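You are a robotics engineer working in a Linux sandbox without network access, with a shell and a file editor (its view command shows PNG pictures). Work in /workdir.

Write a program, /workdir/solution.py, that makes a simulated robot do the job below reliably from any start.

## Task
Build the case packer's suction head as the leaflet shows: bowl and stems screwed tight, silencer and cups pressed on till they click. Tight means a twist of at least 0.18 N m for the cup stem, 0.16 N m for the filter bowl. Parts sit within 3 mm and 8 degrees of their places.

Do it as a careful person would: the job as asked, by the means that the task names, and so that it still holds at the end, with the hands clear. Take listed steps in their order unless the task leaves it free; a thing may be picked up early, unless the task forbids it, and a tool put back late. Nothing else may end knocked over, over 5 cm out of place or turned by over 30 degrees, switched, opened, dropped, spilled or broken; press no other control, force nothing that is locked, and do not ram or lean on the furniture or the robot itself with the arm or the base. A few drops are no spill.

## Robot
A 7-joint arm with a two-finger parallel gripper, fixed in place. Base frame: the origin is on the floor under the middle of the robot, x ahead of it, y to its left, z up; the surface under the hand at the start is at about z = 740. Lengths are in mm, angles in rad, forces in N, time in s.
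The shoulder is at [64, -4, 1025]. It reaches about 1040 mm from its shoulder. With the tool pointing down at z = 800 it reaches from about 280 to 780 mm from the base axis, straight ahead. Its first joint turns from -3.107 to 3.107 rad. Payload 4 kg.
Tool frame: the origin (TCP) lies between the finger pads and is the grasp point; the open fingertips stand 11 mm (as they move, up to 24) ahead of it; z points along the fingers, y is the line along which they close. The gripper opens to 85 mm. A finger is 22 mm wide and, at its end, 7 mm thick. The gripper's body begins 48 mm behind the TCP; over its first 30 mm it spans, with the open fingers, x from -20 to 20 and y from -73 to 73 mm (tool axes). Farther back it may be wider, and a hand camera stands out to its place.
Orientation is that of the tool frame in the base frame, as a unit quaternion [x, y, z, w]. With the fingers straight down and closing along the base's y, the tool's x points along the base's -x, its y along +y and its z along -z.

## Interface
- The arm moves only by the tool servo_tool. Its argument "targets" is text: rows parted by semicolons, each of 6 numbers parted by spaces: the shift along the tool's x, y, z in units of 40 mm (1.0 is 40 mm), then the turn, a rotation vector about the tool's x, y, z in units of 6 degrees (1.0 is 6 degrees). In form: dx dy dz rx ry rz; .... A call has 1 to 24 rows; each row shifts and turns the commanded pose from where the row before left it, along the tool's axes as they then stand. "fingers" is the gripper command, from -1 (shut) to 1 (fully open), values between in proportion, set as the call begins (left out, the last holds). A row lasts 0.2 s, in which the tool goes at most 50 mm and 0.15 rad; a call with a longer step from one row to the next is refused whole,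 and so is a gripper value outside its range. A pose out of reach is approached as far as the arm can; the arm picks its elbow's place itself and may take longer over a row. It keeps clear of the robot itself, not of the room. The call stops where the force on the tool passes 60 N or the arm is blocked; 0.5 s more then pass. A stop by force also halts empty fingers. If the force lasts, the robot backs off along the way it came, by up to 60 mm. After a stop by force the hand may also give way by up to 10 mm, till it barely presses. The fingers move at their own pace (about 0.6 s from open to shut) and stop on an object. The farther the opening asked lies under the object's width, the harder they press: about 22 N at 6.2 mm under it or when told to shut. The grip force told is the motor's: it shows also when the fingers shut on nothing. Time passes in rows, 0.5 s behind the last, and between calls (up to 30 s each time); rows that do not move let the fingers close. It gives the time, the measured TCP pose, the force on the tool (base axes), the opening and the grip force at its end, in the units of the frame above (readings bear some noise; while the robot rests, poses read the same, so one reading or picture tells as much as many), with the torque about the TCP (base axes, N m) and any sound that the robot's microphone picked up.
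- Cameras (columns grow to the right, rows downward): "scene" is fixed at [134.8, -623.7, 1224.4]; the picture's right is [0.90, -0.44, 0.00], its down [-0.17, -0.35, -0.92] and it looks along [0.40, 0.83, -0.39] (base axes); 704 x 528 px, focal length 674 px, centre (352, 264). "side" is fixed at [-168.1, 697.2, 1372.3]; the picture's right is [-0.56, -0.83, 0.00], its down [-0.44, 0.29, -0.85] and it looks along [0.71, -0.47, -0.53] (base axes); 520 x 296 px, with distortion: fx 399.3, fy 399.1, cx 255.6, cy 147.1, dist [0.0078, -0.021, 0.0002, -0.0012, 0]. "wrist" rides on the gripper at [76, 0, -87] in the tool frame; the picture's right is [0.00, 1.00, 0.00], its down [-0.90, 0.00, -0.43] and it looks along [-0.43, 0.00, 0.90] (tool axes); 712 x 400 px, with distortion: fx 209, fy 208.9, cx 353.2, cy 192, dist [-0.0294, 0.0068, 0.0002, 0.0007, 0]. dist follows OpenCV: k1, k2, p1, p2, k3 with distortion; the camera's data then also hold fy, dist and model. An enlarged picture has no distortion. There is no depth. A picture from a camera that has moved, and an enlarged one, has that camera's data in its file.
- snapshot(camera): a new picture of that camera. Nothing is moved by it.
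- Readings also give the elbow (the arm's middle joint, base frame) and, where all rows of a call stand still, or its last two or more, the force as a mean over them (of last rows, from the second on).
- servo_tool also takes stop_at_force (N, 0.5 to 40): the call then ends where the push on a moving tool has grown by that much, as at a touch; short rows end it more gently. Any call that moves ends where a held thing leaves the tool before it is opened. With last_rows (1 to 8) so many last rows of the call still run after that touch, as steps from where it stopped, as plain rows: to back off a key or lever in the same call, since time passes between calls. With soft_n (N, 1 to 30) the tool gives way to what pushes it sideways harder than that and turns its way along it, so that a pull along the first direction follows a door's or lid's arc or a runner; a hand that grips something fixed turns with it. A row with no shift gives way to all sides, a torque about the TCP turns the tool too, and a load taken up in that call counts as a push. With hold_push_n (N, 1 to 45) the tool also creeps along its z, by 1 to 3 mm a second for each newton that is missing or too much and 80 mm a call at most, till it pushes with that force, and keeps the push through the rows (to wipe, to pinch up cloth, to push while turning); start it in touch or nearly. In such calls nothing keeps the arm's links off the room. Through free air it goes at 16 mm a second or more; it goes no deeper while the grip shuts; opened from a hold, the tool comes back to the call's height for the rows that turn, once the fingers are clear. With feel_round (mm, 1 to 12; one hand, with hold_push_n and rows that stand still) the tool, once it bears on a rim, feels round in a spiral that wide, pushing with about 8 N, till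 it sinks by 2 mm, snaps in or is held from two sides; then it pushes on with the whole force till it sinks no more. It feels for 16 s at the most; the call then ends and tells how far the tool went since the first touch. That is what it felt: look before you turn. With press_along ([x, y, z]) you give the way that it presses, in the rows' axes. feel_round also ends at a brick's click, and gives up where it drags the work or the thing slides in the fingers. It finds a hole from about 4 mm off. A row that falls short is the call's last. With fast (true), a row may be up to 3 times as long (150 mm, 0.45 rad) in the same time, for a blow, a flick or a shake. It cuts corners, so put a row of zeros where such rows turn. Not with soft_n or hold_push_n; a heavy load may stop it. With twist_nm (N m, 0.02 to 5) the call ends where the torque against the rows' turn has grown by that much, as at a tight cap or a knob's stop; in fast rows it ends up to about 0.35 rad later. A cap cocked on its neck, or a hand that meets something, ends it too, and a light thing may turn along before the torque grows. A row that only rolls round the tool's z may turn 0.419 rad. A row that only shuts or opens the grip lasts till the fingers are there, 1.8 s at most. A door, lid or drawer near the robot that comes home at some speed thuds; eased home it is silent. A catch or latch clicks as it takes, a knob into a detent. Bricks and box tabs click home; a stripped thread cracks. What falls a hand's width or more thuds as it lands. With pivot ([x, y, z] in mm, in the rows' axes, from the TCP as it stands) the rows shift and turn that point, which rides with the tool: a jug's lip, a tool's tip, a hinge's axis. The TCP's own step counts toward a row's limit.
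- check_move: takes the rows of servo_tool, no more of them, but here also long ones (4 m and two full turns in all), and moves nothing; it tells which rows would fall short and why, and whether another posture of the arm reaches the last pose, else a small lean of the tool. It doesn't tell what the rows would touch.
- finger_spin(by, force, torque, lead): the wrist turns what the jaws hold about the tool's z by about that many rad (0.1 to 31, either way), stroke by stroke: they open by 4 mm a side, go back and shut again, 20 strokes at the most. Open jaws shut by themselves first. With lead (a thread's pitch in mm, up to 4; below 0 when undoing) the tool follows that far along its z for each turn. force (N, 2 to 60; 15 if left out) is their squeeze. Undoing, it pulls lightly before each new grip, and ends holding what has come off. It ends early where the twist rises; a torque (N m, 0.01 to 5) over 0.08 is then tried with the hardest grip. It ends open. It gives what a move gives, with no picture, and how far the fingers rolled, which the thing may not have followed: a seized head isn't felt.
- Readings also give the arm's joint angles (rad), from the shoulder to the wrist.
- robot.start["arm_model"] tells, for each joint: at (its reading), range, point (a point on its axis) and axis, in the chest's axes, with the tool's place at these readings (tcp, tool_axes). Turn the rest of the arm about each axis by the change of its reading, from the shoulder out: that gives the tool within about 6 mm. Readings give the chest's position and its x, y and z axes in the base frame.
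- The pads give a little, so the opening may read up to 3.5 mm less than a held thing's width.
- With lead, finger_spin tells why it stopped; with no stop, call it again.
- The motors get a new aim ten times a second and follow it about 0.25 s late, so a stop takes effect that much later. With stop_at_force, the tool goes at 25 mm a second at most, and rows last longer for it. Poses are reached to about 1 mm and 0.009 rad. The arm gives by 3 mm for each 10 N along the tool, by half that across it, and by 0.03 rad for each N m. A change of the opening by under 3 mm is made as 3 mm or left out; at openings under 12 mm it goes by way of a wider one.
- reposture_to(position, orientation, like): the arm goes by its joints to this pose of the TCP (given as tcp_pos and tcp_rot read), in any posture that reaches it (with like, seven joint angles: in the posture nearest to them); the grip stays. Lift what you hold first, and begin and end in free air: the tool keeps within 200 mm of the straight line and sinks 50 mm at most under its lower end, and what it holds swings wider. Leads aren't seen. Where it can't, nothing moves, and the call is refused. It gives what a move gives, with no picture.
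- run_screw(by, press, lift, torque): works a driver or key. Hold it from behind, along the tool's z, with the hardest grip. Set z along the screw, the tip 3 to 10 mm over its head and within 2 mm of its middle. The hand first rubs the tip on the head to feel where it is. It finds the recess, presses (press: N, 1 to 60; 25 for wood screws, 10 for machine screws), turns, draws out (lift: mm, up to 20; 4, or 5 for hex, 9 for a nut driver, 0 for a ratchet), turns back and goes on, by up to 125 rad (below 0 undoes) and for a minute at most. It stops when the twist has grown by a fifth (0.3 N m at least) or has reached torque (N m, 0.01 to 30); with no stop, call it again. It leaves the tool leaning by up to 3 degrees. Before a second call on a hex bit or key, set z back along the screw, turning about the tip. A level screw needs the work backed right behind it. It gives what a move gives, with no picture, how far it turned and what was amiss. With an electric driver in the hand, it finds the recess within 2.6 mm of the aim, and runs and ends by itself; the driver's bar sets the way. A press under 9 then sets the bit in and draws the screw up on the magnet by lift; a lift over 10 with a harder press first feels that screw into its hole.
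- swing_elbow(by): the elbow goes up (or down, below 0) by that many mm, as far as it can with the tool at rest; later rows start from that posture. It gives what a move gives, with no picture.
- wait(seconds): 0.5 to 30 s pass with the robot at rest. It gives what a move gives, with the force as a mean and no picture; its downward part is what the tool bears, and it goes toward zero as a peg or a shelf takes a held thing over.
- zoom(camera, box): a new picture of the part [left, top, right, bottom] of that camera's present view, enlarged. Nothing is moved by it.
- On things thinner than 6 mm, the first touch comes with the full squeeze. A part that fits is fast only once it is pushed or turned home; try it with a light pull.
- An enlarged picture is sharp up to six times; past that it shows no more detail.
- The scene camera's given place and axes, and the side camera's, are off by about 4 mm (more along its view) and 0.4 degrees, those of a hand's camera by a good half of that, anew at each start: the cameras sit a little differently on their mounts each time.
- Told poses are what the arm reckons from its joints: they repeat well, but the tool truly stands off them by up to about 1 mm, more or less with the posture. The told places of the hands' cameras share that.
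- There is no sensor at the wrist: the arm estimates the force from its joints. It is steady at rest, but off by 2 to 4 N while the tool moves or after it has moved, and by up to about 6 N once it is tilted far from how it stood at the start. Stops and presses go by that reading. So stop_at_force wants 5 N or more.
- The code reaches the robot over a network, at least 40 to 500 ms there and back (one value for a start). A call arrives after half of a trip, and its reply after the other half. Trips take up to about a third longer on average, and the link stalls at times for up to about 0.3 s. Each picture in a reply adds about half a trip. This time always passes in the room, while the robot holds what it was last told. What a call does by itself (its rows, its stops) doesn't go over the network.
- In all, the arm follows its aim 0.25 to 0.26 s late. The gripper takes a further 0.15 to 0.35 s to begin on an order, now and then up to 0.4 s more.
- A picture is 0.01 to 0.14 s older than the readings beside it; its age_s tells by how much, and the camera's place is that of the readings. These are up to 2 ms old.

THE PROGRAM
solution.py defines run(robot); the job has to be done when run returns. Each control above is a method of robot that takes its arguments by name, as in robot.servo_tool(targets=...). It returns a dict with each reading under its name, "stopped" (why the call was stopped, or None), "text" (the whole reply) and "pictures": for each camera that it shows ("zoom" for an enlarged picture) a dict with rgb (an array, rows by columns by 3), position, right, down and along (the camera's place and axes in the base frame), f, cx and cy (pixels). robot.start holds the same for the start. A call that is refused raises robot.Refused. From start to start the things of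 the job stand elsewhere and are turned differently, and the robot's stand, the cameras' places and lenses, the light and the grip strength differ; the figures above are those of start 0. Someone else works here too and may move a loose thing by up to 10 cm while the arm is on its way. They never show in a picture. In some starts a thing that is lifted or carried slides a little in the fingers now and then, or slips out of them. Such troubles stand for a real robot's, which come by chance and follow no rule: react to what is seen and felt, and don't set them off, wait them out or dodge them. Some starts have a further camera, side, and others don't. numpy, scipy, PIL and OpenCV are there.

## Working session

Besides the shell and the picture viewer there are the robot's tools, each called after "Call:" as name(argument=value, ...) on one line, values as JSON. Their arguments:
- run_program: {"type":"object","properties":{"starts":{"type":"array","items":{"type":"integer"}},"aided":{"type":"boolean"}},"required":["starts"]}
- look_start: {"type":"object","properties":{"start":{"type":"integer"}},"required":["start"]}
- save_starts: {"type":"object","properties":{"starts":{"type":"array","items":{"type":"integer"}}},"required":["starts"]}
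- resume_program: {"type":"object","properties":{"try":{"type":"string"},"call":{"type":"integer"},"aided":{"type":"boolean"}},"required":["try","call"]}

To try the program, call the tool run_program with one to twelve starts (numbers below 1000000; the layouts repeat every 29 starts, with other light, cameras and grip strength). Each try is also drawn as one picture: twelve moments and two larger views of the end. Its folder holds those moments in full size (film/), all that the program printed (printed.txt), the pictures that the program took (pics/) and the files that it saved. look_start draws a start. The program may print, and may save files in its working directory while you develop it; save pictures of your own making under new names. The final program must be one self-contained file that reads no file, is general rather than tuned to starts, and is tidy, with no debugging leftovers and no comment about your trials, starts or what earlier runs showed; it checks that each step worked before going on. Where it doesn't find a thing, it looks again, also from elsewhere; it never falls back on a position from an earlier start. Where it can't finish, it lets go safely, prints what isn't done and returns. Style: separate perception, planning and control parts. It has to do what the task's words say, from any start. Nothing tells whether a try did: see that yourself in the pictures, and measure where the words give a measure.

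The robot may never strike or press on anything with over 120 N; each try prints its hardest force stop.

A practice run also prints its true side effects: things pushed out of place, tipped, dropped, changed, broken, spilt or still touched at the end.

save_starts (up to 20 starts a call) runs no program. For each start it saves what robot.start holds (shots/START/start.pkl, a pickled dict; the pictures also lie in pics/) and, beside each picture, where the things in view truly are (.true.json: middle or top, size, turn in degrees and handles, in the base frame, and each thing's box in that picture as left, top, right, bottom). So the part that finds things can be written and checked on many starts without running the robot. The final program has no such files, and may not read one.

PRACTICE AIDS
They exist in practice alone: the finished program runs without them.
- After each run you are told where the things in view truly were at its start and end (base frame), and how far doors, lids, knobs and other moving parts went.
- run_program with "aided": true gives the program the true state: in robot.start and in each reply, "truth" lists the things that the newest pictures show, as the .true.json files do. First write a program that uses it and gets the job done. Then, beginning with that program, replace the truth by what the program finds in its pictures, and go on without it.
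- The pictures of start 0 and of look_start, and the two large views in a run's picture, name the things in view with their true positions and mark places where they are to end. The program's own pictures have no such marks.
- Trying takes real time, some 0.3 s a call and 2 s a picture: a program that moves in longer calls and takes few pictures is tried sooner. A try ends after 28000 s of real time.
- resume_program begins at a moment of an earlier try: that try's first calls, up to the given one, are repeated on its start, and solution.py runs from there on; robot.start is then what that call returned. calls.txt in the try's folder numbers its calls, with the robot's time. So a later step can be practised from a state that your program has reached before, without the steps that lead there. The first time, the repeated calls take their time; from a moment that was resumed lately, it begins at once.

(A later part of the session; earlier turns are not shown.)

```bash
cd /workdir; cat dev/src/i_job.py
```

```text
# ======================================================================================
# The job
# ======================================================================================


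@dataclass(frozen=True)
class Step:
    """One part to be mounted. Heights are those of its foot over the plate."""
    kind: Kind
    site: tuple
    entry: float        # where it first can meet what takes it
    rest: float         # where it comes to rest by itself
    seat: float         # where it ends
    pitch: float = 0.0  # of its thread
    clicks: bool = False

    @property
    def play(self):
        """How far over its resting height the part still counts as being on."""
        return max(2.0, 0.3 * (self.entry - self.rest))


STEPS = ([Step(ELEMENT, POST, 20.0, 0.0, 0.0),
          Step(BOWL, POST, 8.0, 6.5, 0.6, pitch=2.0),
          Step(SILENCER, NIPPLE, 20.0, 6.5, 6.0, clicks=True)]
         + [Step(RING, stud, 18.0, 0.0, 0.0) for stud in STUDS]
         + [Step(STEM, stud, 18.0, 14.3, 8.0, pitch=1.5) for stud in STUDS]
         + [Step(STRAINER, stud, 58.0, 49.8, 49.8) for stud in STUDS]
         + [Step(CUP, stud, 58.0, 45.7, 44.5, clicks=True) for stud in STUDS])
TIGHTENING_TORQUES = (0.3, 0.3, 0.3, 0.25, 0.25, 0.22)
PRESSING_FORCES = (12.0, 22.0, 33.0)
TRIES_PER_STEP = 8
CROOKED = np.radians(5.5)


class Job:
    def __init__(self, robot):
        self.arm = Arm(robot)
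        self.room = None
        self.held = None            # the part in the hand, in the tool's frame
        self.site_error = STILL     # where the present site was last seen, against the plate's model
        self.shunned = []
        self.done = []

    # ---- getting to know the table ---------------------------------------------------

    def survey(self):
        """Finds the plate, the furniture and the parts, and calibrates the camera on the plate."""
        self.arm.unwind(easy_yaw(self.arm.p))
        looks = self.overview(staggered=False)
        for staggered in (True, False):
            looks += self.overview(staggered)
            plate = find_plate(looks)
            if plate:
                ground = free_map(looks, TABLE_Z)
                leaflet = find_leaflet(ground, plate)
                clutter, table = find_clutter(ground, plate.boxes + leaflet)
                self.room = Room(plate, leaflet + clutter, table)
                if self.calibrate():
                    for view, _ in looks:
                        view.remount(self.arm.mount)
                    return self.update_parts(looks)
        raise Setback("the plate was not found")

    def overview(self, staggered):
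        """Wide views from high over the table."""
        looks = []
        for pose in survey_poses(self.arm.pose, staggered):
            self.arm.follow(sweep(self.arm.pose, pose), fingers=1.0)
            view = self.arm.look()
            looks.append((view, Colours(view)))
            if self.arm.miss(pose)[0] > 40:
                self.arm.untwist()
        return looks

    def view_plate(self, poses):
        views = []
        for pose in poses:
            self.travel(pose, tolerance=10.0, opening=WIDE_OPEN)
            views.append(self.arm.look_at(self.room.plate.slab.corners(14.0)))
        return views

    def calibrate(self):
        """Refines the plate's place and the camera's mount together; tells whether they fit."""
        views = self.view_plate(calibration_poses(self.room.plate))
        plate, mount, _ = adjust_plate(views, self.room.plate, (), (9, 6, 3, 1.5), self.arm.mount)
        plate = collar_end_first(views, plate)
        plate, mount, match = adjust_plate(views, plate, (STUD, COLLAR, PIN), (1.2, 0.8, 0.6), mount)
        if match > 0.5:
            self.room.plate, self.arm.mount = plate, mount
        return match > 0.5

    def update_parts(self, looks):
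        self.room.loose = loose_parts(looks, self.room)

    def look_from(self, poses):
        looks = []
        for pose in poses:
            self.travel(pose, tolerance=10.0, opening=WIDE_OPEN)
            view = self.arm.look()
            looks.append((view, Colours(view)))
        self.update_parts(looks)

    def look_around(self, point):
        self.look_from(plan_looks(self.room, point))

    def search_plate(self, kind):
        """Looks for a part that has fallen on the plate."""
        part = find_on_plate(self.view_plate(calibration_poses(self.room.plate)[:4]), self.room, kind)
        if part:
            self.room.add(part)

    def missing(self, kind):
        """How many more parts of that kind are needed than are known to lie about."""
        return kind.count - sum(thing.kind is kind for thing in self.done + self.room.loose)

    def choose(self, kind):
        """The easiest part of that kind and the way to take it; searches the table if there is none."""
        wanted = kind.count - sum(step.kind is kind for step in self.done)
        searches = [lambda: self.look_from(survey_poses(self.arm.pose, staggered=True)), self.shunned.clear,
                    lambda: self.search_plate(kind), lambda: self.look_from(survey_poses(self.arm.pose))]
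        while True:
            parts = [part for part in self.room.loose if part.kind is kind]
            for candidates in (parts[:wanted], parts[wanted:]):
                pick = plan_fetch(self.room, candidates, self.arm.pose, self.shunned)
                if pick:
                    return pick
            if not searches:
                raise Failure(f"no {kind.name} was found within reach")
            searches.pop(0)()

    # ---- moving parts about ----------------------------------------------------------

    def travel(self, goal, tolerance=3.0, opening=None):
        arm = self.arm
        options = {} if opening is None else {"fingers": finger_command(opening)}
        for last_try in (False, True):
            route = plan_route(self.room, arm.pose, goal, max(opening or 0.0, arm.opening), self.held)
            try:
                return arm.travel(route, tolerance, **options)
            except OutOfReach:
                if last_try:
                    self.shunned.append(goal)
                    raise
                arm.follow([within_reach(arm.pose.at_height(max(arm.p[2], 960.0)), 660.0)])
                arm.untwist()

    def fetch(self, kind):
        """Ends with a part of that kind upright in the hand, taken straight from above."""
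        for _ in range(8):
            pick = self.close_in(self.choose(kind))
            if pick is None:
                continue
            steady = self.take(pick)
            if steady and pick.part.kind is kind and pick.ready_to_mount:
                return
            self.set_down(pick.lean)
        raise Setback(f"no {kind.name} could be taken")

    def close_in(self, pick):
        """Brings the hand before the part and looks; returns the pick for the part as it is, if that will do."""
        room, part = self.room, pick.part
        self.travel(pick.standoff, opening=pick.opening)
        view = self.arm.look_at(part.bounds(11.0))
        seen = find_resting(view, part, view.hidden(room.in_front_of(part, view.origin), 1.5))
        room.remove(part)
        if seen is None:
            self.look_around(part.middle)
            if any(norm(other.middle - part.middle) < 6 for other in room.loose):
                self.shunned.append(pick.grasp)
            return None
        pick = adapted(room, pick, seen)
        if pick is None:
            room.add(seen)
        return pick

    def reach(self, pick):
        """Puts the open fingers round the part."""
        arm, grasp = self.arm, pick.grasp
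        way_in = (grasp.p - arm.p) @ grasp.R[:, 2]
        if not arm.creep([grasp.backed(way_in - 3), grasp]):
            arm.follow([pick.standoff], 25.0)
            self.shunned.append(grasp)
            raise Setback("the fingers met something")

    def grasp(self, pick, lightly=False):
        """Closes the fingers on the part."""
        arm = self.arm
        self.reach(pick)
        if lightly:
            arm.grip_lightly(LIGHT_GRIP)
        else:
            arm.grip(0.0)
        if not (arm.grips and -HANDLING[pick.part.kind].give < arm.opening - pick.width < 3.0):
            arm.release(pick.opening)
            arm.follow([pick.standoff], 25.0)
            raise Setback(f"the fingers did not close on the {pick.part.kind.name}")
        self.held, arm.holding = centred(pick.part.into(arm.pose), pick.endwise), True

    def take(self, pick):
        """Grips the part and lifts it; tells whether it sits in the fingers as it was gripped."""
        self.grasp(pick, lightly=pick.part.kind.soft and pick.ready_to_mount)
        self.arm.follow([pick.standoff], 25.0)
        return self.measure_held()

    def measure_held(self, view=None):
        """Updates how the part sits in the fingers; tells whether it has stayed in place."""
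        view = view or self.arm.look_at(self.held.out_of(self.arm.pose).bounds(10.0))
        part, moved = fit_held(view, self.held.out_of(view.pose))
        self.held = part.into(view.pose)
        return not moved

    def hover(self, lean):
        """Brings the held part over a free spot of the table; returns the pose that rests it there."""
        arm = self.arm
        for _ in range(2):
            lean = squared_up(self.held, lean)
            pose = plan_set_down(self.room, self.held, arm.opening, lean, arm.pose, self.shunned)
            if pose is None:
                raise Setback("there is no free spot on the table")
            self.travel(pose.shifted(30 * UP))
            if self.measure_held() or abs(squared_up(self.held, lean) - lean) < 0.05:
                break
        return pose.shifted((TABLE_Z - self.held.out_of(pose).bottom) * UP)

    def set_down(self, lean):
        """Rests the held part on the table and lets go; tries a second spot if it meets something early."""
        arm = self.arm
        if self.held.kind.soft:
            arm.grip(0.0)
        for last_try in (False, True):
            pose = self.hover(lean)
            arm.holding = False
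            if arm.creep([pose.shifted(8 * UP)]):
                arm.feel_along([pose.shifted(-18 * UP)], step=1.2)
            elif not last_try and arm.grips:
                self.shunned.append(pose)
                arm.holding = True
                arm.follow([pose.shifted(60 * UP)], 25.0)
                continue
            return self.let_go()

    def let_go(self):
        """Opens the fingers on a part that rests and draws them clear of it."""
        arm, held = self.arm, self.held
        self.held = None
        self.room.add(settled(held.out_of(arm.pose)))
        arm.release(max(arm.opening, 2 * held.kind.radius) + 12)
        arm.follow([arm.pose.backed(fingertip(arm.opening) - held.bounds(0.0)[:, 2].min() + 12)], 25.0)

    # ---- mounting --------------------------------------------------------------------

    def mount(self, step):
        """Takes a part to its place and makes it fast."""
        self.fetch(step.kind)
        pose = self.align(step)
        if step.kind.soft:
            self.slip_on(step, pose)
            if not self.finish(step, nudges=4):
                raise Setback(f"the {step.kind.name} did not go on")
        else:
            self.insert(step, pose)
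            self.fasten(step)

    def fasten(self, step):
        if step.pitch:
            self.screw(step)
        elif step.clicks:
            self.click(step)
        self.confirm(step)

    def seated(self, step):
        return Part.standing(step.kind, self.room.plate.point(step.site, step.seat))

    def top_of_site(self, step):
        """The height over the plate of the highest thing at the step's site."""
        return max(part.top[2] for part in self.room.at_site(self.seated(step).foot)) - PLATE_Z

    def mounting_pose(self, step, held):
        pose = plan_mount(self.room, self.seated(step), held, 2 * step.kind.radius + 10)
        if pose is None:
            raise Failure(f"the {step.kind.name}'s place is out of reach")
        return pose

    def align(self, step):
        """Holds the part over its place, measures both and returns the tool's pose for the seated part."""
        arm, room, seated = self.arm, self.room, self.seated(step)
        pose, below = self.mounting_pose(step, self.held), room.at_site(seated.foot)
        self.travel(pose.shifted((self.top_of_site(step) + 2 * step.kind.radius + 16 - step.seat) * UP))
        view = arm.look_at(np.vstack([self.held.out_of(arm.pose).bounds(6.0)] + [part.bounds(14.0) for part in below]))
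        if not self.measure_held(view):
            raise Setback(f"the {step.kind.name} has moved in the fingers")
        self.site_error = site_offset(view, room, below, self.held.out_of(view.pose))
        return pose.shifted(seated.foot + self.site_error - self.held.out_of(pose).foot)

    def foot_height(self):
        return self.held.out_of(self.arm.pose).foot[2] - PLATE_Z

    def lower(self, step, pose, to):
        """Lowers the held part onto its site till it meets something or its foot is at that height."""
        def at(height):
            return pose.shifted((height - step.seat) * UP)

        top = self.top_of_site(step)
        if self.arm.creep([at(top + 16), at(top + 8)]):
            self.arm.feel_along([at(top + 5), at(to)])

    def give_up_site(self, step):
        """Lifts the held part off its site again."""
        arm = self.arm
        arm.follow([arm.pose.shifted(max(self.top_of_site(step) + 15 - self.foot_height(), 10.0) * UP)], 4.0)
        return Setback(f"the {step.kind.name} did not go home")

    def insert(self, step, pose):
        """Lowers the held part until it rests where it should."""
        def is_on():
            return self.foot_height() < step.rest + step.play

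        arm = self.arm
        self.lower(step, pose, step.rest - 2.0)
        if not is_on() and self.foot_height() < self.top_of_site(step) + 3:
            arm.press(8.0, 1.0, feel_round=3.0)
            if not is_on():
                arm.feel_along([arm.pose.at_height(pose.p[2] + step.rest - 2.0 - step.seat)])
        if not is_on():
            raise self.give_up_site(step)

    def slip_on(self, step, pose):
        """Sets a lightly held part on what takes it, the fingers sliding along it if it sticks, and lets it sink."""
        self.arm.holding = False
        self.lower(step, pose, step.rest)
        if self.foot_height() > step.entry + 1.5:
            self.arm.holding = True
            raise self.give_up_site(step)
        self.held = None
        self.arm.release(2 * step.kind.radius + 3)
        self.arm.wait(1.0)

    def screw(self, step):
        """Turns the part until the twist has risen to the torque."""
        arm, yaw = self.arm, self.arm.pose.yaw
        self.held = None
        tight = any(arm.spin(step.pitch, torque) for torque in TIGHTENING_TORQUES)
        arm.unwind(yaw)
        if not tight:
            raise Setback(f"the {step.kind.name} did not come tight")

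    def click(self, step):
        """Presses the part on until it clicks."""
        arm = self.arm
        for force in PRESSING_FORCES:
            if not arm.latched:
                arm.press(force, 1.6, soft_n=2.0)
        if not arm.latched:
            if step.kind.soft:
                arm.grip(LIGHT_GRIP - 2)
            raise self.give_up_site(step)

    def examine(self, step, rise):
        """The step's part as it stands on its site, up to `rise` over its seat; None if it is not there."""
        seated = self.seated(step).shifted(self.site_error)
        view = self.arm.look_at(np.vstack([seated.bounds(8.0), seated.shifted(rise * UP).bounds(8.0)]))
        hidden = view.hidden(margin=1.5)
        fit = fit_on_site(view, seated, rise, hidden)
        is_there = fit.match > GOOD_MATCH and norm((fit.part.foot - seated.foot)[:2]) < 4.5
        return fit.part if is_there and has_its_colour(view, fit.part, hidden) else None

    def is_down(self, step, part):
        return self.stands_under(part, step.seat + (2.0 if step.pitch else 4.0))

    def is_on(self, step, part):
        return self.stands_under(part, step.rest + step.play)

    @staticmethod
    def stands_under(part, height):
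        return part is not None and part.foot[2] - PLATE_Z < height and part.axis[2] > np.cos(CROOKED)

    def confirm(self, step):
        """Lets go, draws back and looks whether the part sits at its place."""
        arm = self.arm
        self.held = None
        arm.release(2 * step.kind.radius + 9)
        arm.follow([arm.pose.at_height(self.seated(step).top[2] + 45)], 25.0)
        if not self.is_down(step, self.examine(step, 8.0)):
            raise Setback(f"the {step.kind.name} is not at its place")

    # ---- going on with a part that has been let go -----------------------------------

    def revisit(self, step, nudges):
        """Looks at the step's site with the empty hand; returns the part that stands there, if any."""
        seated, rise = self.seated(step), self.top_of_site(step) - step.seat
        pose = self.mounting_pose(step, seated.into(Pick(seated, 0.0, 0.0, 0.0).grasp))
        self.travel(pose.at_height(seated.top[2] + rise + 45), opening=2 * step.kind.radius + 20)
        part = self.examine(step, rise)
        while nudges and not self.is_on(step, part) and self.nudge(step):
            part, nudges = self.examine(step, rise), nudges - 1
        return part

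    def nudge(self, step):
        """Closes the fingers loosely round the site from another side, which rights a part that hangs there crooked."""
        arm = self.arm
        resting = self.seated(step).shifted(self.site_error + (step.rest - step.seat) * UP)
        pick = plan_nudge(self.room, resting, arm.pose.yaw)
        if pick is None:
            return False
        above = pick.grasp.at_height(arm.p[2])
        self.travel(above, opening=pick.opening)
        if arm.creep([pick.grasp]):
            arm.grip(2 * step.kind.radius + 1.5)
            arm.wait(0.5)
            arm.grip(2 * step.kind.radius + 20)
        arm.follow([above], 25.0)
        return True

    def finish(self, step, nudges):
        """Makes fast what stands on the step's site; tells whether the right part was there."""
        part = self.revisit(step, nudges)
        if not self.is_on(step, part):
            if part is not None:
                self.room.add(part)
            return False
        if step.pitch or (step.clicks and not self.arm.latched):
            seated = self.seated(step).shifted(self.site_error)
            resting = seated.shifted((part.foot[2] - seated.foot[2]) * UP)
            self.grasp(Pick(resting, self.arm.pose.yaw, 0.0, 0.0, slack=14.0))
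            self.fasten(step)
        return True

    def resume(self, step):
        """After a setback: empties the hand, finds out where the part is and goes on from there."""
        arm, room, place = self.arm, self.room, self.arm.p
        arm.wait(2.0)
        lost = not (arm.holding and arm.grips)
        if lost:
            self.held, arm.holding = None, False
        else:
            self.set_down(0.0)
        at_plate, at_site = room.plate.covers(place, 60.0), norm((place - self.seated(step).foot)[:2]) < 25
        if at_plate and self.finish(step, nudges=2 if at_site and (lost or step.kind.soft) else 0):
            return
        if lost:
            self.look_around(place)
            if at_plate and self.missing(step.kind) > 0:
                self.search_plate(step.kind)
        self.mount(step)

    # ---- the whole job ---------------------------------------------------------------

    def work_through(self, step):
        self.arm.sounds.clear()
        self.site_error = STILL
        for attempt in [self.mount] + [self.resume] * (TRIES_PER_STEP - 1):
            try:
                attempt(step)
            except Setback as setback:
                print(f"Setback: {setback}.")
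            else:
                self.room.mounted.append(self.seated(step))
                self.done.append(step)
                return
        raise Failure(f"the {step.kind.name} could not be mounted")

    def run(self):
        try:
            self.survey()
            for step in STEPS:
                self.work_through(step)
        except (Setback, Failure) as reason:
            print(f"Stopped: {reason}.")
        self.withdraw()
        undone = [step.kind.name for step in STEPS[len(self.done):]]
        print("Not mounted: " + ", ".join(undone) + "." if undone else "The suction head is built.")

    def withdraw(self):
        """Puts down what is held and takes the hand away."""
        try:
            if self.arm.holding and self.arm.grips:
                self.set_down(0.0)
            self.arm.holding = False
            self.arm.follow([self.arm.pose.at_height(max(self.arm.p[2], 940.0))])
            self.arm.follow([within_reach(self.arm.pose.at_height(1000.0), 560.0)])
        except Setback as setback:
            print(f"While withdrawing: {setback}.")


def run(robot):
    Job(robot).run()
```

Call:
run_program(starts=[46,58,59,60,61,62,63,64,65,66,67,68])

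```text
start 46: the program ran to its end; ended at 1466 s after 552 calls; force stops 0; side effects: none; picture: runs/030_start46/film.png
truly, at the start (base frame, mm): spacer ring middle [634.0, 474.0, 744.0], turned -69.0 degrees; dust strainer middle [526.0, -157.0, 749.0], turned -72.0 degrees; spacer ring middle [621.0, 407.0, 744.0], turned 171.0 degrees; dust strainer middle [695.0, -4.0, 749.0], turned -29.0 degrees; spacer ring middle [468.0, 107.0, 744.0], turned -170.0 degrees; dust strainer middle [449.0, 56.0, 749.0], turned -99.0 degrees; spacer ring middle [503.0, 161.0, 744.0], turned 117.0 degrees; dust strainer middle [433.0, 146.0, 749.0], turned 35.0 degrees; filter element middle [685.0, 209.0, 758.0], turned 24.0 degrees; cup stem middle [539.0, 401.0, 752.0], turned -163.0 degrees; suction cup middle [505.0, -207.0, 759.0], turned -173.0 degrees; cup stem middle [473.0, 334.0, 752.0], turned 12.0 degrees; suction cup middle [380.0, -47.0, 759.0], turned -156.0 degrees; cup stem middle [694.0, 394.0, 752.0], turned -141.0 degrees; suction cup middle [575.0, -84.0, 759.0], turned 27.0 degrees; cup stem middle [304.0, 513.0, 752.0], turned 102.0 degrees
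truly, at the end (base frame, mm): spacer ring middle [637.0, 113.0, 792.0], turned -157.0 degrees; dust strainer middle [638.0, 112.0, 847.0], turned -72.0 degrees; spacer ring middle [638.0, 288.0, 792.0], turned 177.0 degrees; dust strainer middle [552.0, 288.0, 847.0], turned 2.0 degrees; spacer ring middle [553.0, 287.0, 792.0], turned 132.0 degrees; dust strainer middle [552.0, 113.0, 847.0], turned -94.0 degrees; spacer ring middle [552.0, 111.0, 792.0], turned 152.0 degrees; dust strainer middle [639.0, 288.0, 847.0], turned 40.0 degrees; filter element middle [596.0, 228.0, 806.0], turned 43.0 degrees; cup stem middle [552.0, 112.0, 821.0], turned 84.0 degrees; suction cup middle [552.0, 112.0, 852.0], turned -133.0 degrees; cup stem middle [638.0, 288.0, 821.0], turned -70.0 degrees; suction cup middle [638.0, 288.0, 852.0], turned -118.0 degrees; cup stem middle [638.0, 112.0, 821.0], turned 88.0 degrees; suction cup middle [552.0, 288.0, 852.0], turned 66.0 degrees; cup stem middle [552.0, 288.0, 821.0], turned 77.0 degrees
[447] Setback: the suction cup has moved in the fingers.
[552] The suction head is built.
real 1177 s, cpu 78 s

start 58: the program ran to its end; ended at 1412 s after 526 calls; force stops 0; side effects: none; picture: runs/030_start58/film.png
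truly, at the start (base frame, mm): spacer ring middle [504.0, 530.0, 744.0], turned 94.0 degrees; dust strainer middle [684.0, -193.0, 749.0], turned 37.0 degrees; spacer ring middle [644.0, 424.0, 744.0], turned -30.0 degrees; dust strainer middle [495.0, 246.0, 749.0], turned 87.0 degrees; spacer ring middle [486.0, 349.0, 744.0], turned 152.0 degrees; dust strainer middle [611.0, -23.0, 749.0], turned 66.0 degrees; spacer ring middle [512.0, 106.0, 744.0], turned 154.0 degrees; filter element middle [416.0, 195.0, 758.0], turned 39.0 degrees; cup stem middle [704.0, 335.0, 752.0], turned 56.0 degrees; suction cup middle [374.0, -112.0, 759.0], turned 160.0 degrees; cup stem middle [644.0, 561.0, 752.0], turned 69.0 degrees; suction cup middle [680.0, -5.0, 759.0], turned 104.0 degrees; cup stem middle [385.0, 266.0, 752.0], turned 144.0 degrees; suction cup middle [454.0, 76.0, 759.0], turned 177.0 degrees; cup stem middle [407.0, 518.0, 752.0], turned 166.0 degrees; suction cup middle [739.0, -75.0, 759.0], turned -21.0 degrees
truly, at the end (base frame, mm): spacer ring middle [639.0, 288.0, 792.0], turned 84.0 degrees; dust strainer middle [552.0, 112.0, 847.0], turned 67.0 degrees; spacer ring middle [552.0, 111.0, 792.0], turned -25.0 degrees; dust strainer middle [638.0, 289.0, 847.0], turned 111.0 degrees; spacer ring middle [552.0, 288.0, 792.0], turned 83.0 degrees; dust strainer middle [552.0, 288.0, 847.0], turned 99.0 degrees; spacer ring middle [638.0, 112.0, 792.0], turned 106.0 degrees; dust strainer middle [638.0, 112.0, 847.0], turned -122.0 degrees; filter element middle [595.0, 228.0, 806.0], turned 32.0 degrees; cup stem middle [638.0, 112.0, 821.0], turned 92.0 degrees; suction cup middle [552.0, 112.0, 852.0], turned -167.0 degrees; cup stem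 middle [552.0, 112.0, 821.0], turned 90.0 degrees; suction cup middle [552.0, 288.0, 852.0], turned 138.0 degrees; cup stem middle [552.0, 288.0, 821.0], turned 110.0 degrees; suction cup middle [638.0, 288.0, 852.0], turned -173.0 degrees; cup stem middle [638.0, 288.0, 821.0], turned 105.0 degrees
[450] Setback: the part slipped in the fingers.
[464] Setback: the part slipped in the fingers.
[526] The suction head is built.
real 1089 s, cpu 78 s

start 59: the program ran to its end; ended at 1590 s after 502 calls; force stops 0; side effects: none; picture: runs/030_start59/film.png
truly, at the start (base frame, mm): spacer ring middle [554.0, 408.0, 744.0], turned -28.0 degrees; dust strainer middle [539.0, 54.0, 749.0], turned -160.0 degrees; spacer ring middle [748.0, 53.0, 744.0], turned -61.0 degrees; dust strainer middle [742.0, 3.0, 749.0], turned -6.0 degrees; spacer ring middle [724.0, 122.0, 744.0], turned -111.0 degrees; dust strainer middle [565.0, -310.0, 749.0], turned 127.0 degrees; spacer ring middle [442.0, 187.0, 744.0], turned -75.0 degrees; dust strainer middle [635.0, -350.0, 749.0], turned -76.0 degrees; filter element middle [777.0, -94.0, 758.0], turned 179.0 degrees; cup stem middle [510.0, -14.0, 752.0], turned -83.0 degrees; suction cup middle [679.0, -337.0, 759.0], turned -92.0 degrees; cup stem middle [576.0, 160.0, 752.0], turned -12.0 degrees; suction cup middle [678.0, -269.0, 759.0], turned -11.0 degrees; cup stem middle [460.0, 60.0, 752.0], turned -105.0 degrees; suction cup middle [732.0, -443.0, 759.0], turned 121.0 degrees; cup stem middle [440.0, 124.0, 752.0], turned 168.0 degrees
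truly, at the end (base frame, mm): spacer ring middle [688.0, -139.0, 792.0], turned -114.0 degrees; dust strainer middle [602.0, -138.0, 847.0], turned 173.0 degrees; spacer ring middle [689.0, 38.0, 792.0], turned -21.0 degrees; dust strainer middle [688.0, 38.0, 847.0], turned -3.0 degrees; spacer ring middle [602.0, 38.0, 792.0], turned -151.0 degrees; dust strainer middle [602.0, 38.0, 847.0], turned 162.0 degrees; spacer ring middle [602.0, -138.0, 792.0], turned -72.0 degrees; dust strainer middle [688.0, -139.0, 847.0], turned -87.0 degrees; filter element middle [645.0, -22.0, 806.0], turned -176.0 degrees; cup stem middle [688.0, 38.0, 821.0], turned -94.0 degrees; suction cup middle [602.0, -138.0, 852.0], turned -83.0 degrees; cup stem middle [688.0, -138.0, 821.0], turned -112.0 degrees; suction cup middle [688.0, 38.0, 852.0], turned 16.0 degrees; cup stem middle [602.0, -138.0, 821.0], turned -116.0 degrees; suction cup middle [688.0, -138.0, 852.0], turned 140.0 degrees; cup stem middle [602.0, 38.0, 821.0], turned 67.0 degrees
[180] Setback: the part slipped in the fingers.
[502] The suction head is built.
real 1199 s, cpu 73 s

start 60: the program ran to its end; ended at 1832 s after 598 calls; force stops 0; side effects: none; picture: runs/030_start60/film.png
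truly, at the start (base frame, mm): spacer ring middle [557.0, 237.0, 744.0], turned -97.0 degrees; dust strainer middle [564.0, 38.0, 749.0], turned -167.0 degrees; spacer ring middle [756.0, 79.0, 744.0], turned -18.0 degrees; dust strainer middle [511.0, -274.0, 749.0], turned -4.0 degrees; spacer ring middle [600.0, 384.0, 744.0], turned 129.0 degrees; dust strainer middle [719.0, -299.0, 749.0], turned -117.0 degrees; spacer ring middle [496.0, -95.0, 744.0], turned 110.0 degrees; dust strainer middle [518.0, -134.0, 749.0], turned -113.0 degrees; filter element middle [537.0, -49.0, 758.0], turned -89.0 degrees; cup stem middle [604.0, 124.0, 752.0], turned 18.0 degrees; suction cup middle [793.0, -405.0, 759.0], turned -106.0 degrees; cup stem middle [679.0, 163.0, 752.0], turned -31.0 degrees; suction cup middle [414.0, -464.0, 759.0], turned 80.0 degrees; cup stem middle [493.0, -30.0, 752.0], turned -174.0 degrees; suction cup middle [524.0, -350.0, 759.0], turned -101.0 degrees; cup stem middle [727.0, 283.0, 752.0], turned 27.0 degrees
truly, at the end (base frame, mm): spacer ring middle [689.0, -12.0, 792.0], turned -79.0 degrees; dust strainer middle [602.0, -189.0, 847.0], turned 80.0 degrees; spacer ring middle [689.0, -189.0, 792.0], turned -71.0 degrees; dust strainer middle [602.0, -13.0, 847.0], turned 26.0 degrees; spacer ring middle [603.0, -188.0, 792.0], turned 151.0 degrees; dust strainer middle [689.0, -188.0, 847.0], turned -110.0 degrees; spacer ring middle [602.0, -12.0, 792.0], turned 105.0 degrees; dust strainer middle [688.0, -13.0, 847.0], turned -113.0 degrees; filter element middle [645.0, -72.0, 806.0], turned -90.0 degrees; cup stem middle [602.0, -188.0, 821.0], turned -120.0 degrees; suction cup middle [688.0, -188.0, 852.0], turned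 -91.0 degrees; cup stem middle [602.0, -12.0, 821.0], turned -97.0 degrees; suction cup middle [602.0, -188.0, 852.0], turned 114.0 degrees; cup stem middle [688.0, -12.0, 821.0], turned 133.0 degrees; suction cup middle [688.0, -12.0, 852.0], turned -67.0 degrees; cup stem middle [688.0, -188.0, 821.0], turned 64.0 degrees
[195] Setback: the part slipped in the fingers.
[233] Setback: the part slipped in the fingers.
[251] Setback: stopped in row 1: the force on the tool changed by as much as was asked; the commanded pose now lies on the row's line, as far along as the tool got.
[259] Setback: stopped in row 1: the force on the tool changed by as much as was asked; the commanded pose now lies on the row's line, as far along as the tool got.
[267] Setback: stopped in row 1: the force on the tool changed by as much as was asked; the commanded pose now lies on the row's line, as far along as the tool got.
[275] Setback: stopped in row 1: the force on the tool changed by as much as was asked; the commanded pose now lies on the row's line, as far along as the tool got.
[283] Setback: the arm did not get to a pose.
[475] Setback: the suction cup has moved in the fingers.
[598] The suction head is built.
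real 1312 s, cpu 76 s

start 61: the program ran to its end; ended at 1867 s after 526 calls; force stops 0; side effects: none; picture: runs/030_start61/film.png
truly, at the start (base frame, mm): spacer ring middle [560.0, 184.0, 744.0], turned 118.0 degrees; dust strainer middle [696.0, -231.0, 749.0], turned 4.0 degrees; spacer ring middle [407.0, -47.0, 744.0], turned -175.0 degrees; dust strainer middle [507.0, -512.0, 749.0], turned -95.0 degrees; spacer ring middle [726.0, 228.0, 744.0], turned -32.0 degrees; dust strainer middle [687.0, -63.0, 749.0], turned -37.0 degrees; spacer ring middle [620.0, 9.0, 744.0], turned 120.0 degrees; dust strainer middle [738.0, -261.0, 749.0], turned -4.0 degrees; filter element middle [791.0, 80.0, 758.0], turned 81.0 degrees; cup stem middle [732.0, -78.0, 752.0], turned 2.0 degrees; suction cup middle [499.0, -270.0, 759.0], turned -22.0 degrees; cup stem middle [576.0, 85.0, 752.0], turned 150.0 degrees; suction cup middle [570.0, -412.0, 759.0], turned -32.0 degrees; cup stem middle [476.0, 148.0, 752.0], turned -54.0 degrees; suction cup middle [429.0, -354.0, 759.0], turned 156.0 degrees; cup stem middle [389.0, 91.0, 752.0], turned -83.0 degrees
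truly, at the end (base frame, mm): spacer ring middle [552.0, -288.0, 792.0], turned 142.0 degrees; dust strainer middle [551.0, -112.0, 847.0], turned 11.0 degrees; spacer ring middle [638.0, -112.0, 792.0], turned -120.0 degrees; dust strainer middle [553.0, -288.0, 847.0], turned -76.0 degrees; spacer ring middle [638.0, -288.0, 792.0], turned -94.0 degrees; dust strainer middle [638.0, -112.0, 847.0], turned -58.0 degrees; spacer ring middle [553.0, -112.0, 792.0], turned 76.0 degrees; dust strainer middle [639.0, -288.0, 847.0], turned -9.0 degrees; filter element middle [594.0, -172.0, 806.0], turned 55.0 degrees; cup stem middle [638.0, -288.0, 821.0], turned 50.0 degrees; suction cup middle [638.0, -288.0, 852.0], turned -47.0 degrees; cup stem middle [552.0, -112.0, 821.0], turned 70.0 degrees; suction cup middle [552.0, -112.0, 852.0], turned -11.0 degrees; cup stem middle [552.0, -288.0, 821.0], turned -131.0 degrees; suction cup middle [638.0, -112.0, 852.0], turned -171.0 degrees; cup stem middle [638.0, -112.0, 821.0], turned -105.0 degrees
[526] The suction head is built.
real 1362 s, cpu 79 s

start 62: the program ran to its end; ended at 1619 s after 558 calls; force stops 0; side effects: none; picture: runs/030_start62/film.png
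truly, at the start (base frame, mm): spacer ring middle [439.0, 97.0, 744.0], turned 149.0 degrees; dust strainer middle [750.0, -331.0, 749.0], turned 155.0 degrees; dust strainer middle [690.0, -323.0, 749.0], turned -108.0 degrees; spacer ring middle [460.0, 379.0, 744.0], turned -75.0 degrees; dust strainer middle [520.0, -333.0, 749.0], turned -138.0 degrees; spacer ring middle [621.0, 262.0, 744.0], turned 162.0 degrees; dust strainer middle [419.0, -84.0, 749.0], turned 11.0 degrees; filter element middle [668.0, 365.0, 758.0], turned 78.0 degrees; cup stem middle [632.0, 529.0, 752.0], turned -82.0 degrees; suction cup middle [443.0, -29.0, 759.0], turned -174.0 degrees; cup stem middle [325.0, 163.0, 752.0], turned -89.0 degrees; suction cup middle [460.0, -470.0, 759.0], turned -62.0 degrees; cup stem middle [679.0, 152.0, 752.0], turned -127.0 degrees; suction cup middle [506.0, 2.0, 759.0], turned 107.0 degrees; cup stem middle [688.0, 303.0, 752.0], turned 160.0 degrees; suction cup middle [694.0, -253.0, 759.0], turned -176.0 degrees
truly, at the end (base frame, mm): spacer ring middle [552.0, 88.0, 792.0], turned 93.0 degrees; dust strainer middle [639.0, -88.0, 847.0], turned 171.0 degrees; spacer ring middle [638.0, -89.0, 792.0], turned 68.0 degrees; dust strainer middle [553.0, -88.0, 847.0], turned -91.0 degrees; spacer ring middle [552.0, -89.0, 792.0], turned -68.0 degrees; dust strainer middle [638.0, 87.0, 847.0], turned 101.0 degrees; spacer ring middle [638.0, 88.0, 792.0], turned -168.0 degrees; dust strainer middle [552.0, 87.0, 847.0], turned 35.0 degrees; filter element middle [595.0, 28.0, 806.0], turned 50.0 degrees; cup stem middle [638.0, 88.0, 821.0], turned -96.0 degrees; suction cup middle [638.0, 88.0, 852.0], turned -164.0 degrees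; cup stem middle [552.0, -88.0, 821.0], turned -112.0 degrees; suction cup middle [552.0, -88.0, 852.0], turned -12.0 degrees; cup stem middle [552.0, 88.0, 821.0], turned -73.0 degrees; suction cup middle [638.0, -88.0, 852.0], turned 100.0 degrees; cup stem middle [638.0, -88.0, 821.0], turned -13.0 degrees
[138] Setback: the arm did not get to a pose.
[158] Setback: the spacer ring has moved in the fingers.
[358] Setback: the part slipped in the fingers.
[411] Setback: the part slipped in the fingers.
[558] The suction head is built.
real 1200 s, cpu 79 s

start 63: the program ran to its end; ended at 1540 s after 528 calls; force stops 0; side effects: none; picture: runs/030_start63/film.png
truly, at the start (base frame, mm): spacer ring middle [569.0, 14.0, 744.0], turned -22.0 degrees; dust strainer middle [685.0, -555.0, 749.0], turned -109.0 degrees; spacer ring middle [653.0, 160.0, 744.0], turned -120.0 degrees; dust strainer middle [785.0, -585.0, 749.0], turned 173.0 degrees; spacer ring middle [681.0, -112.0, 744.0], turned 38.0 degrees; dust strainer middle [473.0, -554.0, 749.0], turned 64.0 degrees; spacer ring middle [495.0, 217.0, 744.0], turned 76.0 degrees; filter element middle [490.0, -89.0, 758.0], turned -43.0 degrees; cup stem middle [670.0, -47.0, 752.0], turned -131.0 degrees; suction cup middle [732.0, -446.0, 759.0], turned 94.0 degrees; cup stem middle [412.0, 100.0, 752.0], turned -55.0 degrees; suction cup middle [474.0, -198.0, 759.0], turned 111.0 degrees; cup stem middle [381.0, 173.0, 752.0], turned -143.0 degrees; suction cup middle [592.0, -662.0, 759.0], turned -67.0 degrees; cup stem middle [640.0, 45.0, 752.0], turned -154.0 degrees; suction cup middle [330.0, -292.0, 759.0], turned 79.0 degrees
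truly, at the end (base frame, mm): spacer ring middle [552.0, -112.0, 792.0], turned -68.0 degrees; dust strainer middle [638.0, -113.0, 847.0], turned -78.0 degrees; spacer ring middle [638.0, -112.0, 792.0], turned -88.0 degrees; dust strainer middle [552.0, -288.0, 847.0], turned -178.0 degrees; spacer ring middle [638.0, -288.0, 792.0], turned -7.0 degrees; dust strainer middle [553.0, -112.0, 847.0], turned 105.0 degrees; spacer ring middle [553.0, -288.0, 792.0], turned 94.0 degrees; dust strainer middle [639.0, -288.0, 847.0], turned 33.0 degrees; filter element middle [595.0, -173.0, 806.0], turned -50.0 degrees; cup stem middle [552.0, -112.0, 821.0], turned -116.0 degrees; suction cup middle [552.0, -288.0, 852.0], turned 97.0 degrees; cup stem middle [638.0, -288.0, 821.0], turned -126.0 degrees; suction cup middle [552.0, -112.0, 852.0], turned 124.0 degrees; cup stem middle [552.0, -288.0, 821.0], turned 49.0 degrees; suction cup middle [638.0, -288.0, 852.0], turned -41.0 degrees; cup stem middle [638.0, -112.0, 821.0], turned -69.0 degrees
[528] The suction head is built.
real 1168 s, cpu 86 s

start 64: the program ran to its end; ended at 1667 s after 554 calls; force stops 0; side effects: none; picture: runs/030_start64/film.png
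truly, at the start (base frame, mm): spacer ring middle [598.0, 386.0, 744.0], turned -112.0 degrees; dust strainer middle [470.0, -313.0, 749.0], turned -119.0 degrees; spacer ring middle [664.0, 411.0, 744.0], turned 170.0 degrees; dust strainer middle [714.0, -80.0, 749.0], turned -151.0 degrees; spacer ring middle [743.0, 342.0, 744.0], turned -21.0 degrees; dust strainer middle [546.0, -351.0, 749.0], turned -161.0 degrees; spacer ring middle [441.0, 302.0, 744.0], turned -156.0 degrees; dust strainer middle [558.0, -175.0, 749.0], turned 121.0 degrees; filter element middle [727.0, -35.0, 758.0], turned -63.0 degrees; cup stem middle [806.0, 243.0, 752.0], turned 76.0 degrees; suction cup middle [639.0, -321.0, 759.0], turned -44.0 degrees; cup stem middle [632.0, 197.0, 752.0], turned 88.0 degrees; suction cup middle [498.0, -492.0, 759.0], turned -156.0 degrees; cup stem middle [467.0, 434.0, 752.0], turned -173.0 degrees; suction cup middle [715.0, -222.0, 759.0], turned -11.0 degrees; cup stem middle [703.0, 259.0, 752.0], turned 121.0 degrees
truly, at the end (base frame, mm): spacer ring middle [638.0, 88.0, 792.0], turned -90.0 degrees; dust strainer middle [552.0, -88.0, 847.0], turned -92.0 degrees; spacer ring middle [552.0, -88.0, 792.0], turned -172.0 degrees; dust strainer middle [638.0, 88.0, 847.0], turned -121.0 degrees; spacer ring middle [638.0, -88.0, 792.0], turned -88.0 degrees; dust strainer middle [639.0, -88.0, 847.0], turned -133.0 degrees; spacer ring middle [552.0, 87.0, 792.0], turned 116.0 degrees; dust strainer middle [553.0, 88.0, 847.0], turned 150.0 degrees; filter element middle [595.0, 28.0, 806.0], turned -57.0 degrees; cup stem middle [638.0, -88.0, 821.0], turned 73.0 degrees; suction cup middle [552.0, 88.0, 852.0], turned -5.0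 degrees; cup stem middle [552.0, 88.0, 821.0], turned 76.0 degrees; suction cup middle [638.0, -88.0, 852.0], turned -117.0 degrees; cup stem middle [552.0, -88.0, 821.0], turned 70.0 degrees; suction cup middle [552.0, -88.0, 852.0], turned -4.0 degrees; cup stem middle [638.0, 88.0, 821.0], turned 90.0 degrees
[129] Setback: the silencer has moved in the fingers.
[174] Setback: the spacer ring has moved in the fingers.
[303] Setback: the part slipped in the fingers.
[554] The suction head is built.
real 1201 s, cpu 75 s

start 65: the program ran to its end; ended at 1481 s after 529 calls; force stops 0; side effects: none; picture: runs/030_start65/film.png
truly, at the start (base frame, mm): spacer ring middle [599.0, 131.0, 744.0], turned 16.0 degrees; dust strainer middle [535.0, -435.0, 749.0], turned 175.0 degrees; spacer ring middle [622.0, 271.0, 744.0], turned -8.0 degrees; dust strainer middle [488.0, -496.0, 749.0], turned -52.0 degrees; spacer ring middle [770.0, -210.0, 744.0], turned 136.0 degrees; dust strainer middle [486.0, -240.0, 749.0], turned 119.0 degrees; spacer ring middle [775.0, 4.0, 744.0], turned -90.0 degrees; dust strainer middle [744.0, -167.0, 749.0], turned 145.0 degrees; filter element middle [467.0, 236.0, 758.0], turned -131.0 degrees; cup stem middle [828.0, 200.0, 752.0], turned -93.0 degrees; suction cup middle [587.0, -353.0, 759.0], turned 91.0 degrees; cup stem middle [535.0, 319.0, 752.0], turned -104.0 degrees; suction cup middle [436.0, -487.0, 759.0], turned -146.0 degrees; cup stem middle [702.0, 226.0, 752.0], turned -143.0 degrees; suction cup middle [530.0, -285.0, 759.0], turned -3.0 degrees; cup stem middle [860.0, 102.0, 752.0], turned 36.0 degrees
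truly, at the end (base frame, mm): spacer ring middle [603.0, -63.0, 792.0], turned -49.0 degrees; dust strainer middle [688.0, -62.0, 847.0], turned -148.0 degrees; spacer ring middle [688.0, -63.0, 792.0], turned 20.0 degrees; dust strainer middle [603.0, -238.0, 847.0], turned -27.0 degrees; spacer ring middle [688.0, -238.0, 792.0], turned 100.0 degrees; dust strainer middle [603.0, -62.0, 847.0], turned 141.0 degrees; spacer ring middle [602.0, -239.0, 792.0], turned -39.0 degrees; dust strainer middle [688.0, -239.0, 847.0], turned 122.0 degrees; filter element middle [646.0, -122.0, 806.0], turned -173.0 degrees; cup stem middle [688.0, -62.0, 821.0], turned -163.0 degrees; suction cup middle [602.0, -62.0, 852.0], turned 117.0 degrees; cup stem middle [602.0, -238.0, 821.0], turned -125.0 degrees; suction cup middle [688.0, -238.0, 852.0], turned -115.0 degrees; cup stem middle [602.0, -62.0, 821.0], turned 73.0 degrees; suction cup middle [688.0, -62.0, 852.0], turned 23.0 degrees; cup stem middle [688.0, -238.0, 821.0], turned 59.0 degrees
[236] Setback: the part slipped in the fingers.
[260] Setback: the part slipped in the fingers.
[529] The suction head is built.
real 1095 s, cpu 73 s

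start 66: the program ran to its end; ended at 1493 s after 526 calls; force stops 0; side effects: none; picture: runs/030_start66/film.png
truly, at the start (base frame, mm): spacer ring middle [864.0, 235.0, 744.0], turned -64.0 degrees; dust strainer middle [737.0, -230.0, 749.0], turned 11.0 degrees; spacer ring middle [561.0, 387.0, 744.0], turned -67.0 degrees; dust strainer middle [451.0, -322.0, 749.0], turned 41.0 degrees; spacer ring middle [555.0, 308.0, 744.0], turned 171.0 degrees; dust strainer middle [510.0, -316.0, 749.0], turned 63.0 degrees; spacer ring middle [722.0, 96.0, 744.0], turned -9.0 degrees; filter element middle [740.0, 47.0, 758.0], turned -139.0 degrees; cup stem middle [586.0, 435.0, 752.0], turned 94.0 degrees; suction cup middle [636.0, -201.0, 759.0], turned 61.0 degrees; cup stem middle [767.0, 162.0, 752.0], turned -1.0 degrees; suction cup middle [351.0, -258.0, 759.0], turned 69.0 degrees; cup stem middle [671.0, 180.0, 752.0], turned -96.0 degrees; suction cup middle [756.0, -323.0, 759.0], turned 35.0 degrees; cup stem middle [704.0, 292.0, 752.0], turned 161.0 degrees; suction cup middle [480.0, -175.0, 759.0], turned -4.0 degrees
truly, at the end (base frame, mm): spacer ring middle [601.0, -88.0, 792.0], turned -27.0 degrees; dust strainer middle [602.0, -88.0, 847.0], turned 21.0 degrees; spacer ring middle [687.0, 87.0, 792.0], turned -53.0 degrees; dust strainer middle [688.0, 88.0, 847.0], turned 89.0 degrees; spacer ring middle [602.0, 89.0, 792.0], turned 90.0 degrees; dust strainer middle [602.0, 87.0, 847.0], turned 108.0 degrees; spacer ring middle [688.0, -89.0, 792.0], turned -59.0 degrees; dust strainer middle [688.0, -88.0, 847.0], turned 44.0 degrees; filter element middle [645.0, 28.0, 806.0], turned -141.0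 degrees; cup stem middle [602.0, -88.0, 821.0], turned 65.0 degrees; suction cup middle [602.0, 88.0, 852.0], turned 87.0 degrees; cup stem middle [688.0, 88.0, 821.0], turned 83.0 degrees; suction cup middle [602.0, -88.0, 852.0], turned 99.0 degrees; cup stem middle [602.0, 88.0, 821.0], turned -107.0 degrees; suction cup middle [688.0, -88.0, 853.0], turned 55.0 degrees; cup stem middle [688.0, -88.0, 821.0], turned 71.0 degrees
[526] The suction head is built.
real 1177 s, cpu 101 s

start 67: the program ran to its end; ended at 1486 s after 510 calls; force stops 0; side effects: none; picture: runs/030_start67/film.png
truly, at the start (base frame, mm): spacer ring middle [672.0, 67.0, 744.0], turned -3.0 degrees; dust strainer middle [618.0, -346.0, 749.0], turned -82.0 degrees; spacer ring middle [494.0, -242.0, 744.0], turned 89.0 degrees; dust strainer middle [679.0, -391.0, 749.0], turned -144.0 degrees; spacer ring middle [352.0, 105.0, 744.0], turned -49.0 degrees; dust strainer middle [749.0, -433.0, 749.0], turned 53.0 degrees; spacer ring middle [685.0, -22.0, 744.0], turned 39.0 degrees; dust strainer middle [797.0, -536.0, 749.0], turned -32.0 degrees; filter element middle [422.0, 139.0, 758.0], turned -98.0 degrees; cup stem middle [486.0, -109.0, 752.0], turned -167.0 degrees; suction cup middle [496.0, -567.0, 759.0], turned -54.0 degrees; cup stem middle [711.0, 162.0, 752.0], turned -145.0 degrees; suction cup middle [419.0, -337.0, 759.0], turned -153.0 degrees; cup stem middle [604.0, 103.0, 752.0], turned -44.0 degrees; suction cup middle [559.0, -459.0, 759.0], turned 90.0 degrees; cup stem middle [619.0, 189.0, 752.0], turned 126.0 degrees
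truly, at the end (base frame, mm): spacer ring middle [552.0, -62.0, 792.0], turned -60.0 degrees; dust strainer middle [552.0, -62.0, 847.0], turned -57.0 degrees; spacer ring middle [638.0, -237.0, 792.0], turned 36.0 degrees; dust strainer middle [638.0, -62.0, 847.0], turned -118.0 degrees; spacer ring middle [552.0, -238.0, 792.0], turned -26.0 degrees; dust strainer middle [552.0, -239.0, 847.0], turned 92.0 degrees; spacer ring middle [638.0, -62.0, 792.0], turned 80.0 degrees; dust strainer middle [638.0, -238.0, 847.0], turned -18.0 degrees; filter element middle [595.0, -123.0, 806.0], turned -131.0 degrees; cup stem middle [638.0, -238.0, 821.0], turned 57.0 degrees; suction cup middle [638.0, -238.0, 852.0], turned -22.0 degrees; cup stem middle [638.0, -62.0, 821.0], turned -91.0 degrees; suction cup middle [638.0, -62.0, 852.0], turned -114.0 degrees; cup stem middle [552.0, -62.0, 821.0], turned -104.0 degrees; suction cup middle [552.0, -62.0, 852.0], turned 127.0 degrees; cup stem middle [552.0, -238.0, 821.0], turned 54.0 degrees
[510] The suction head is built.
real 1134 s, cpu 66 s

start 68: the program ran to its end; ended at 1416 s after 486 calls; force stops 0; side effects: none; picture: runs/030_start68/film.png
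truly, at the start (base frame, mm): spacer ring middle [675.0, 519.0, 744.0], turned -135.0 degrees; dust strainer middle [500.0, -67.0, 749.0], turned -77.0 degrees; spacer ring middle [483.0, 147.0, 744.0], turned 33.0 degrees; dust strainer middle [417.0, -330.0, 749.0], turned 52.0 degrees; spacer ring middle [516.0, 364.0, 744.0], turned 124.0 degrees; dust strainer middle [515.0, -13.0, 749.0], turned -50.0 degrees; spacer ring middle [586.0, 489.0, 744.0], turned -68.0 degrees; dust strainer middle [633.0, -289.0, 749.0], turned -10.0 degrees; filter element middle [408.0, 431.0, 758.0], turned -34.0 degrees; cup stem middle [476.0, 274.0, 752.0], turned 159.0 degrees; suction cup middle [462.0, -18.0, 759.0], turned 92.0 degrees; cup stem middle [564.0, 415.0, 752.0], turned -3.0 degrees; suction cup middle [706.0, -250.0, 759.0], turned -144.0 degrees; cup stem middle [579.0, 321.0, 752.0], turned 121.0 degrees; suction cup middle [804.0, -323.0, 759.0], turned -13.0 degrees; cup stem middle [576.0, 594.0, 752.0], turned 67.0 degrees
truly, at the end (base frame, mm): spacer ring middle [638.0, 12.0, 792.0], turned 138.0 degrees; dust strainer middle [552.0, 188.0, 847.0], turned -47.0 degrees; spacer ring middle [553.0, 188.0, 792.0], turned -41.0 degrees; dust strainer middle [552.0, 12.0, 847.0], turned 97.0 degrees; spacer ring middle [639.0, 188.0, 792.0], turned 133.0 degrees; dust strainer middle [638.0, 12.0, 847.0], turned -63.0 degrees; spacer ring middle [552.0, 12.0, 792.0], turned -64.0 degrees; dust strainer middle [638.0, 188.0, 847.0], turned 34.0 degrees; filter element middle [595.0, 127.0, 806.0], turned -71.0 degrees; cup stem middle [552.0, 188.0, 821.0], turned 102.0 degrees; suction cup middle [638.0, 188.0, 852.0], turned 113.0 degrees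; cup stem middle [552.0, 12.0, 821.0], turned -98.0 degrees; suction cup middle [552.0, 12.0, 852.0], turned -122.0 degrees; cup stem middle [638.0, 188.0, 821.0], turned 124.0 degrees; suction cup middle [638.0, 12.0, 852.0], turned 6.0 degrees; cup stem middle [638.0, 12.0, 821.0], turned 81.0 degrees
[486] The suction head is built.
real 1075 s, cpu 67 s
```

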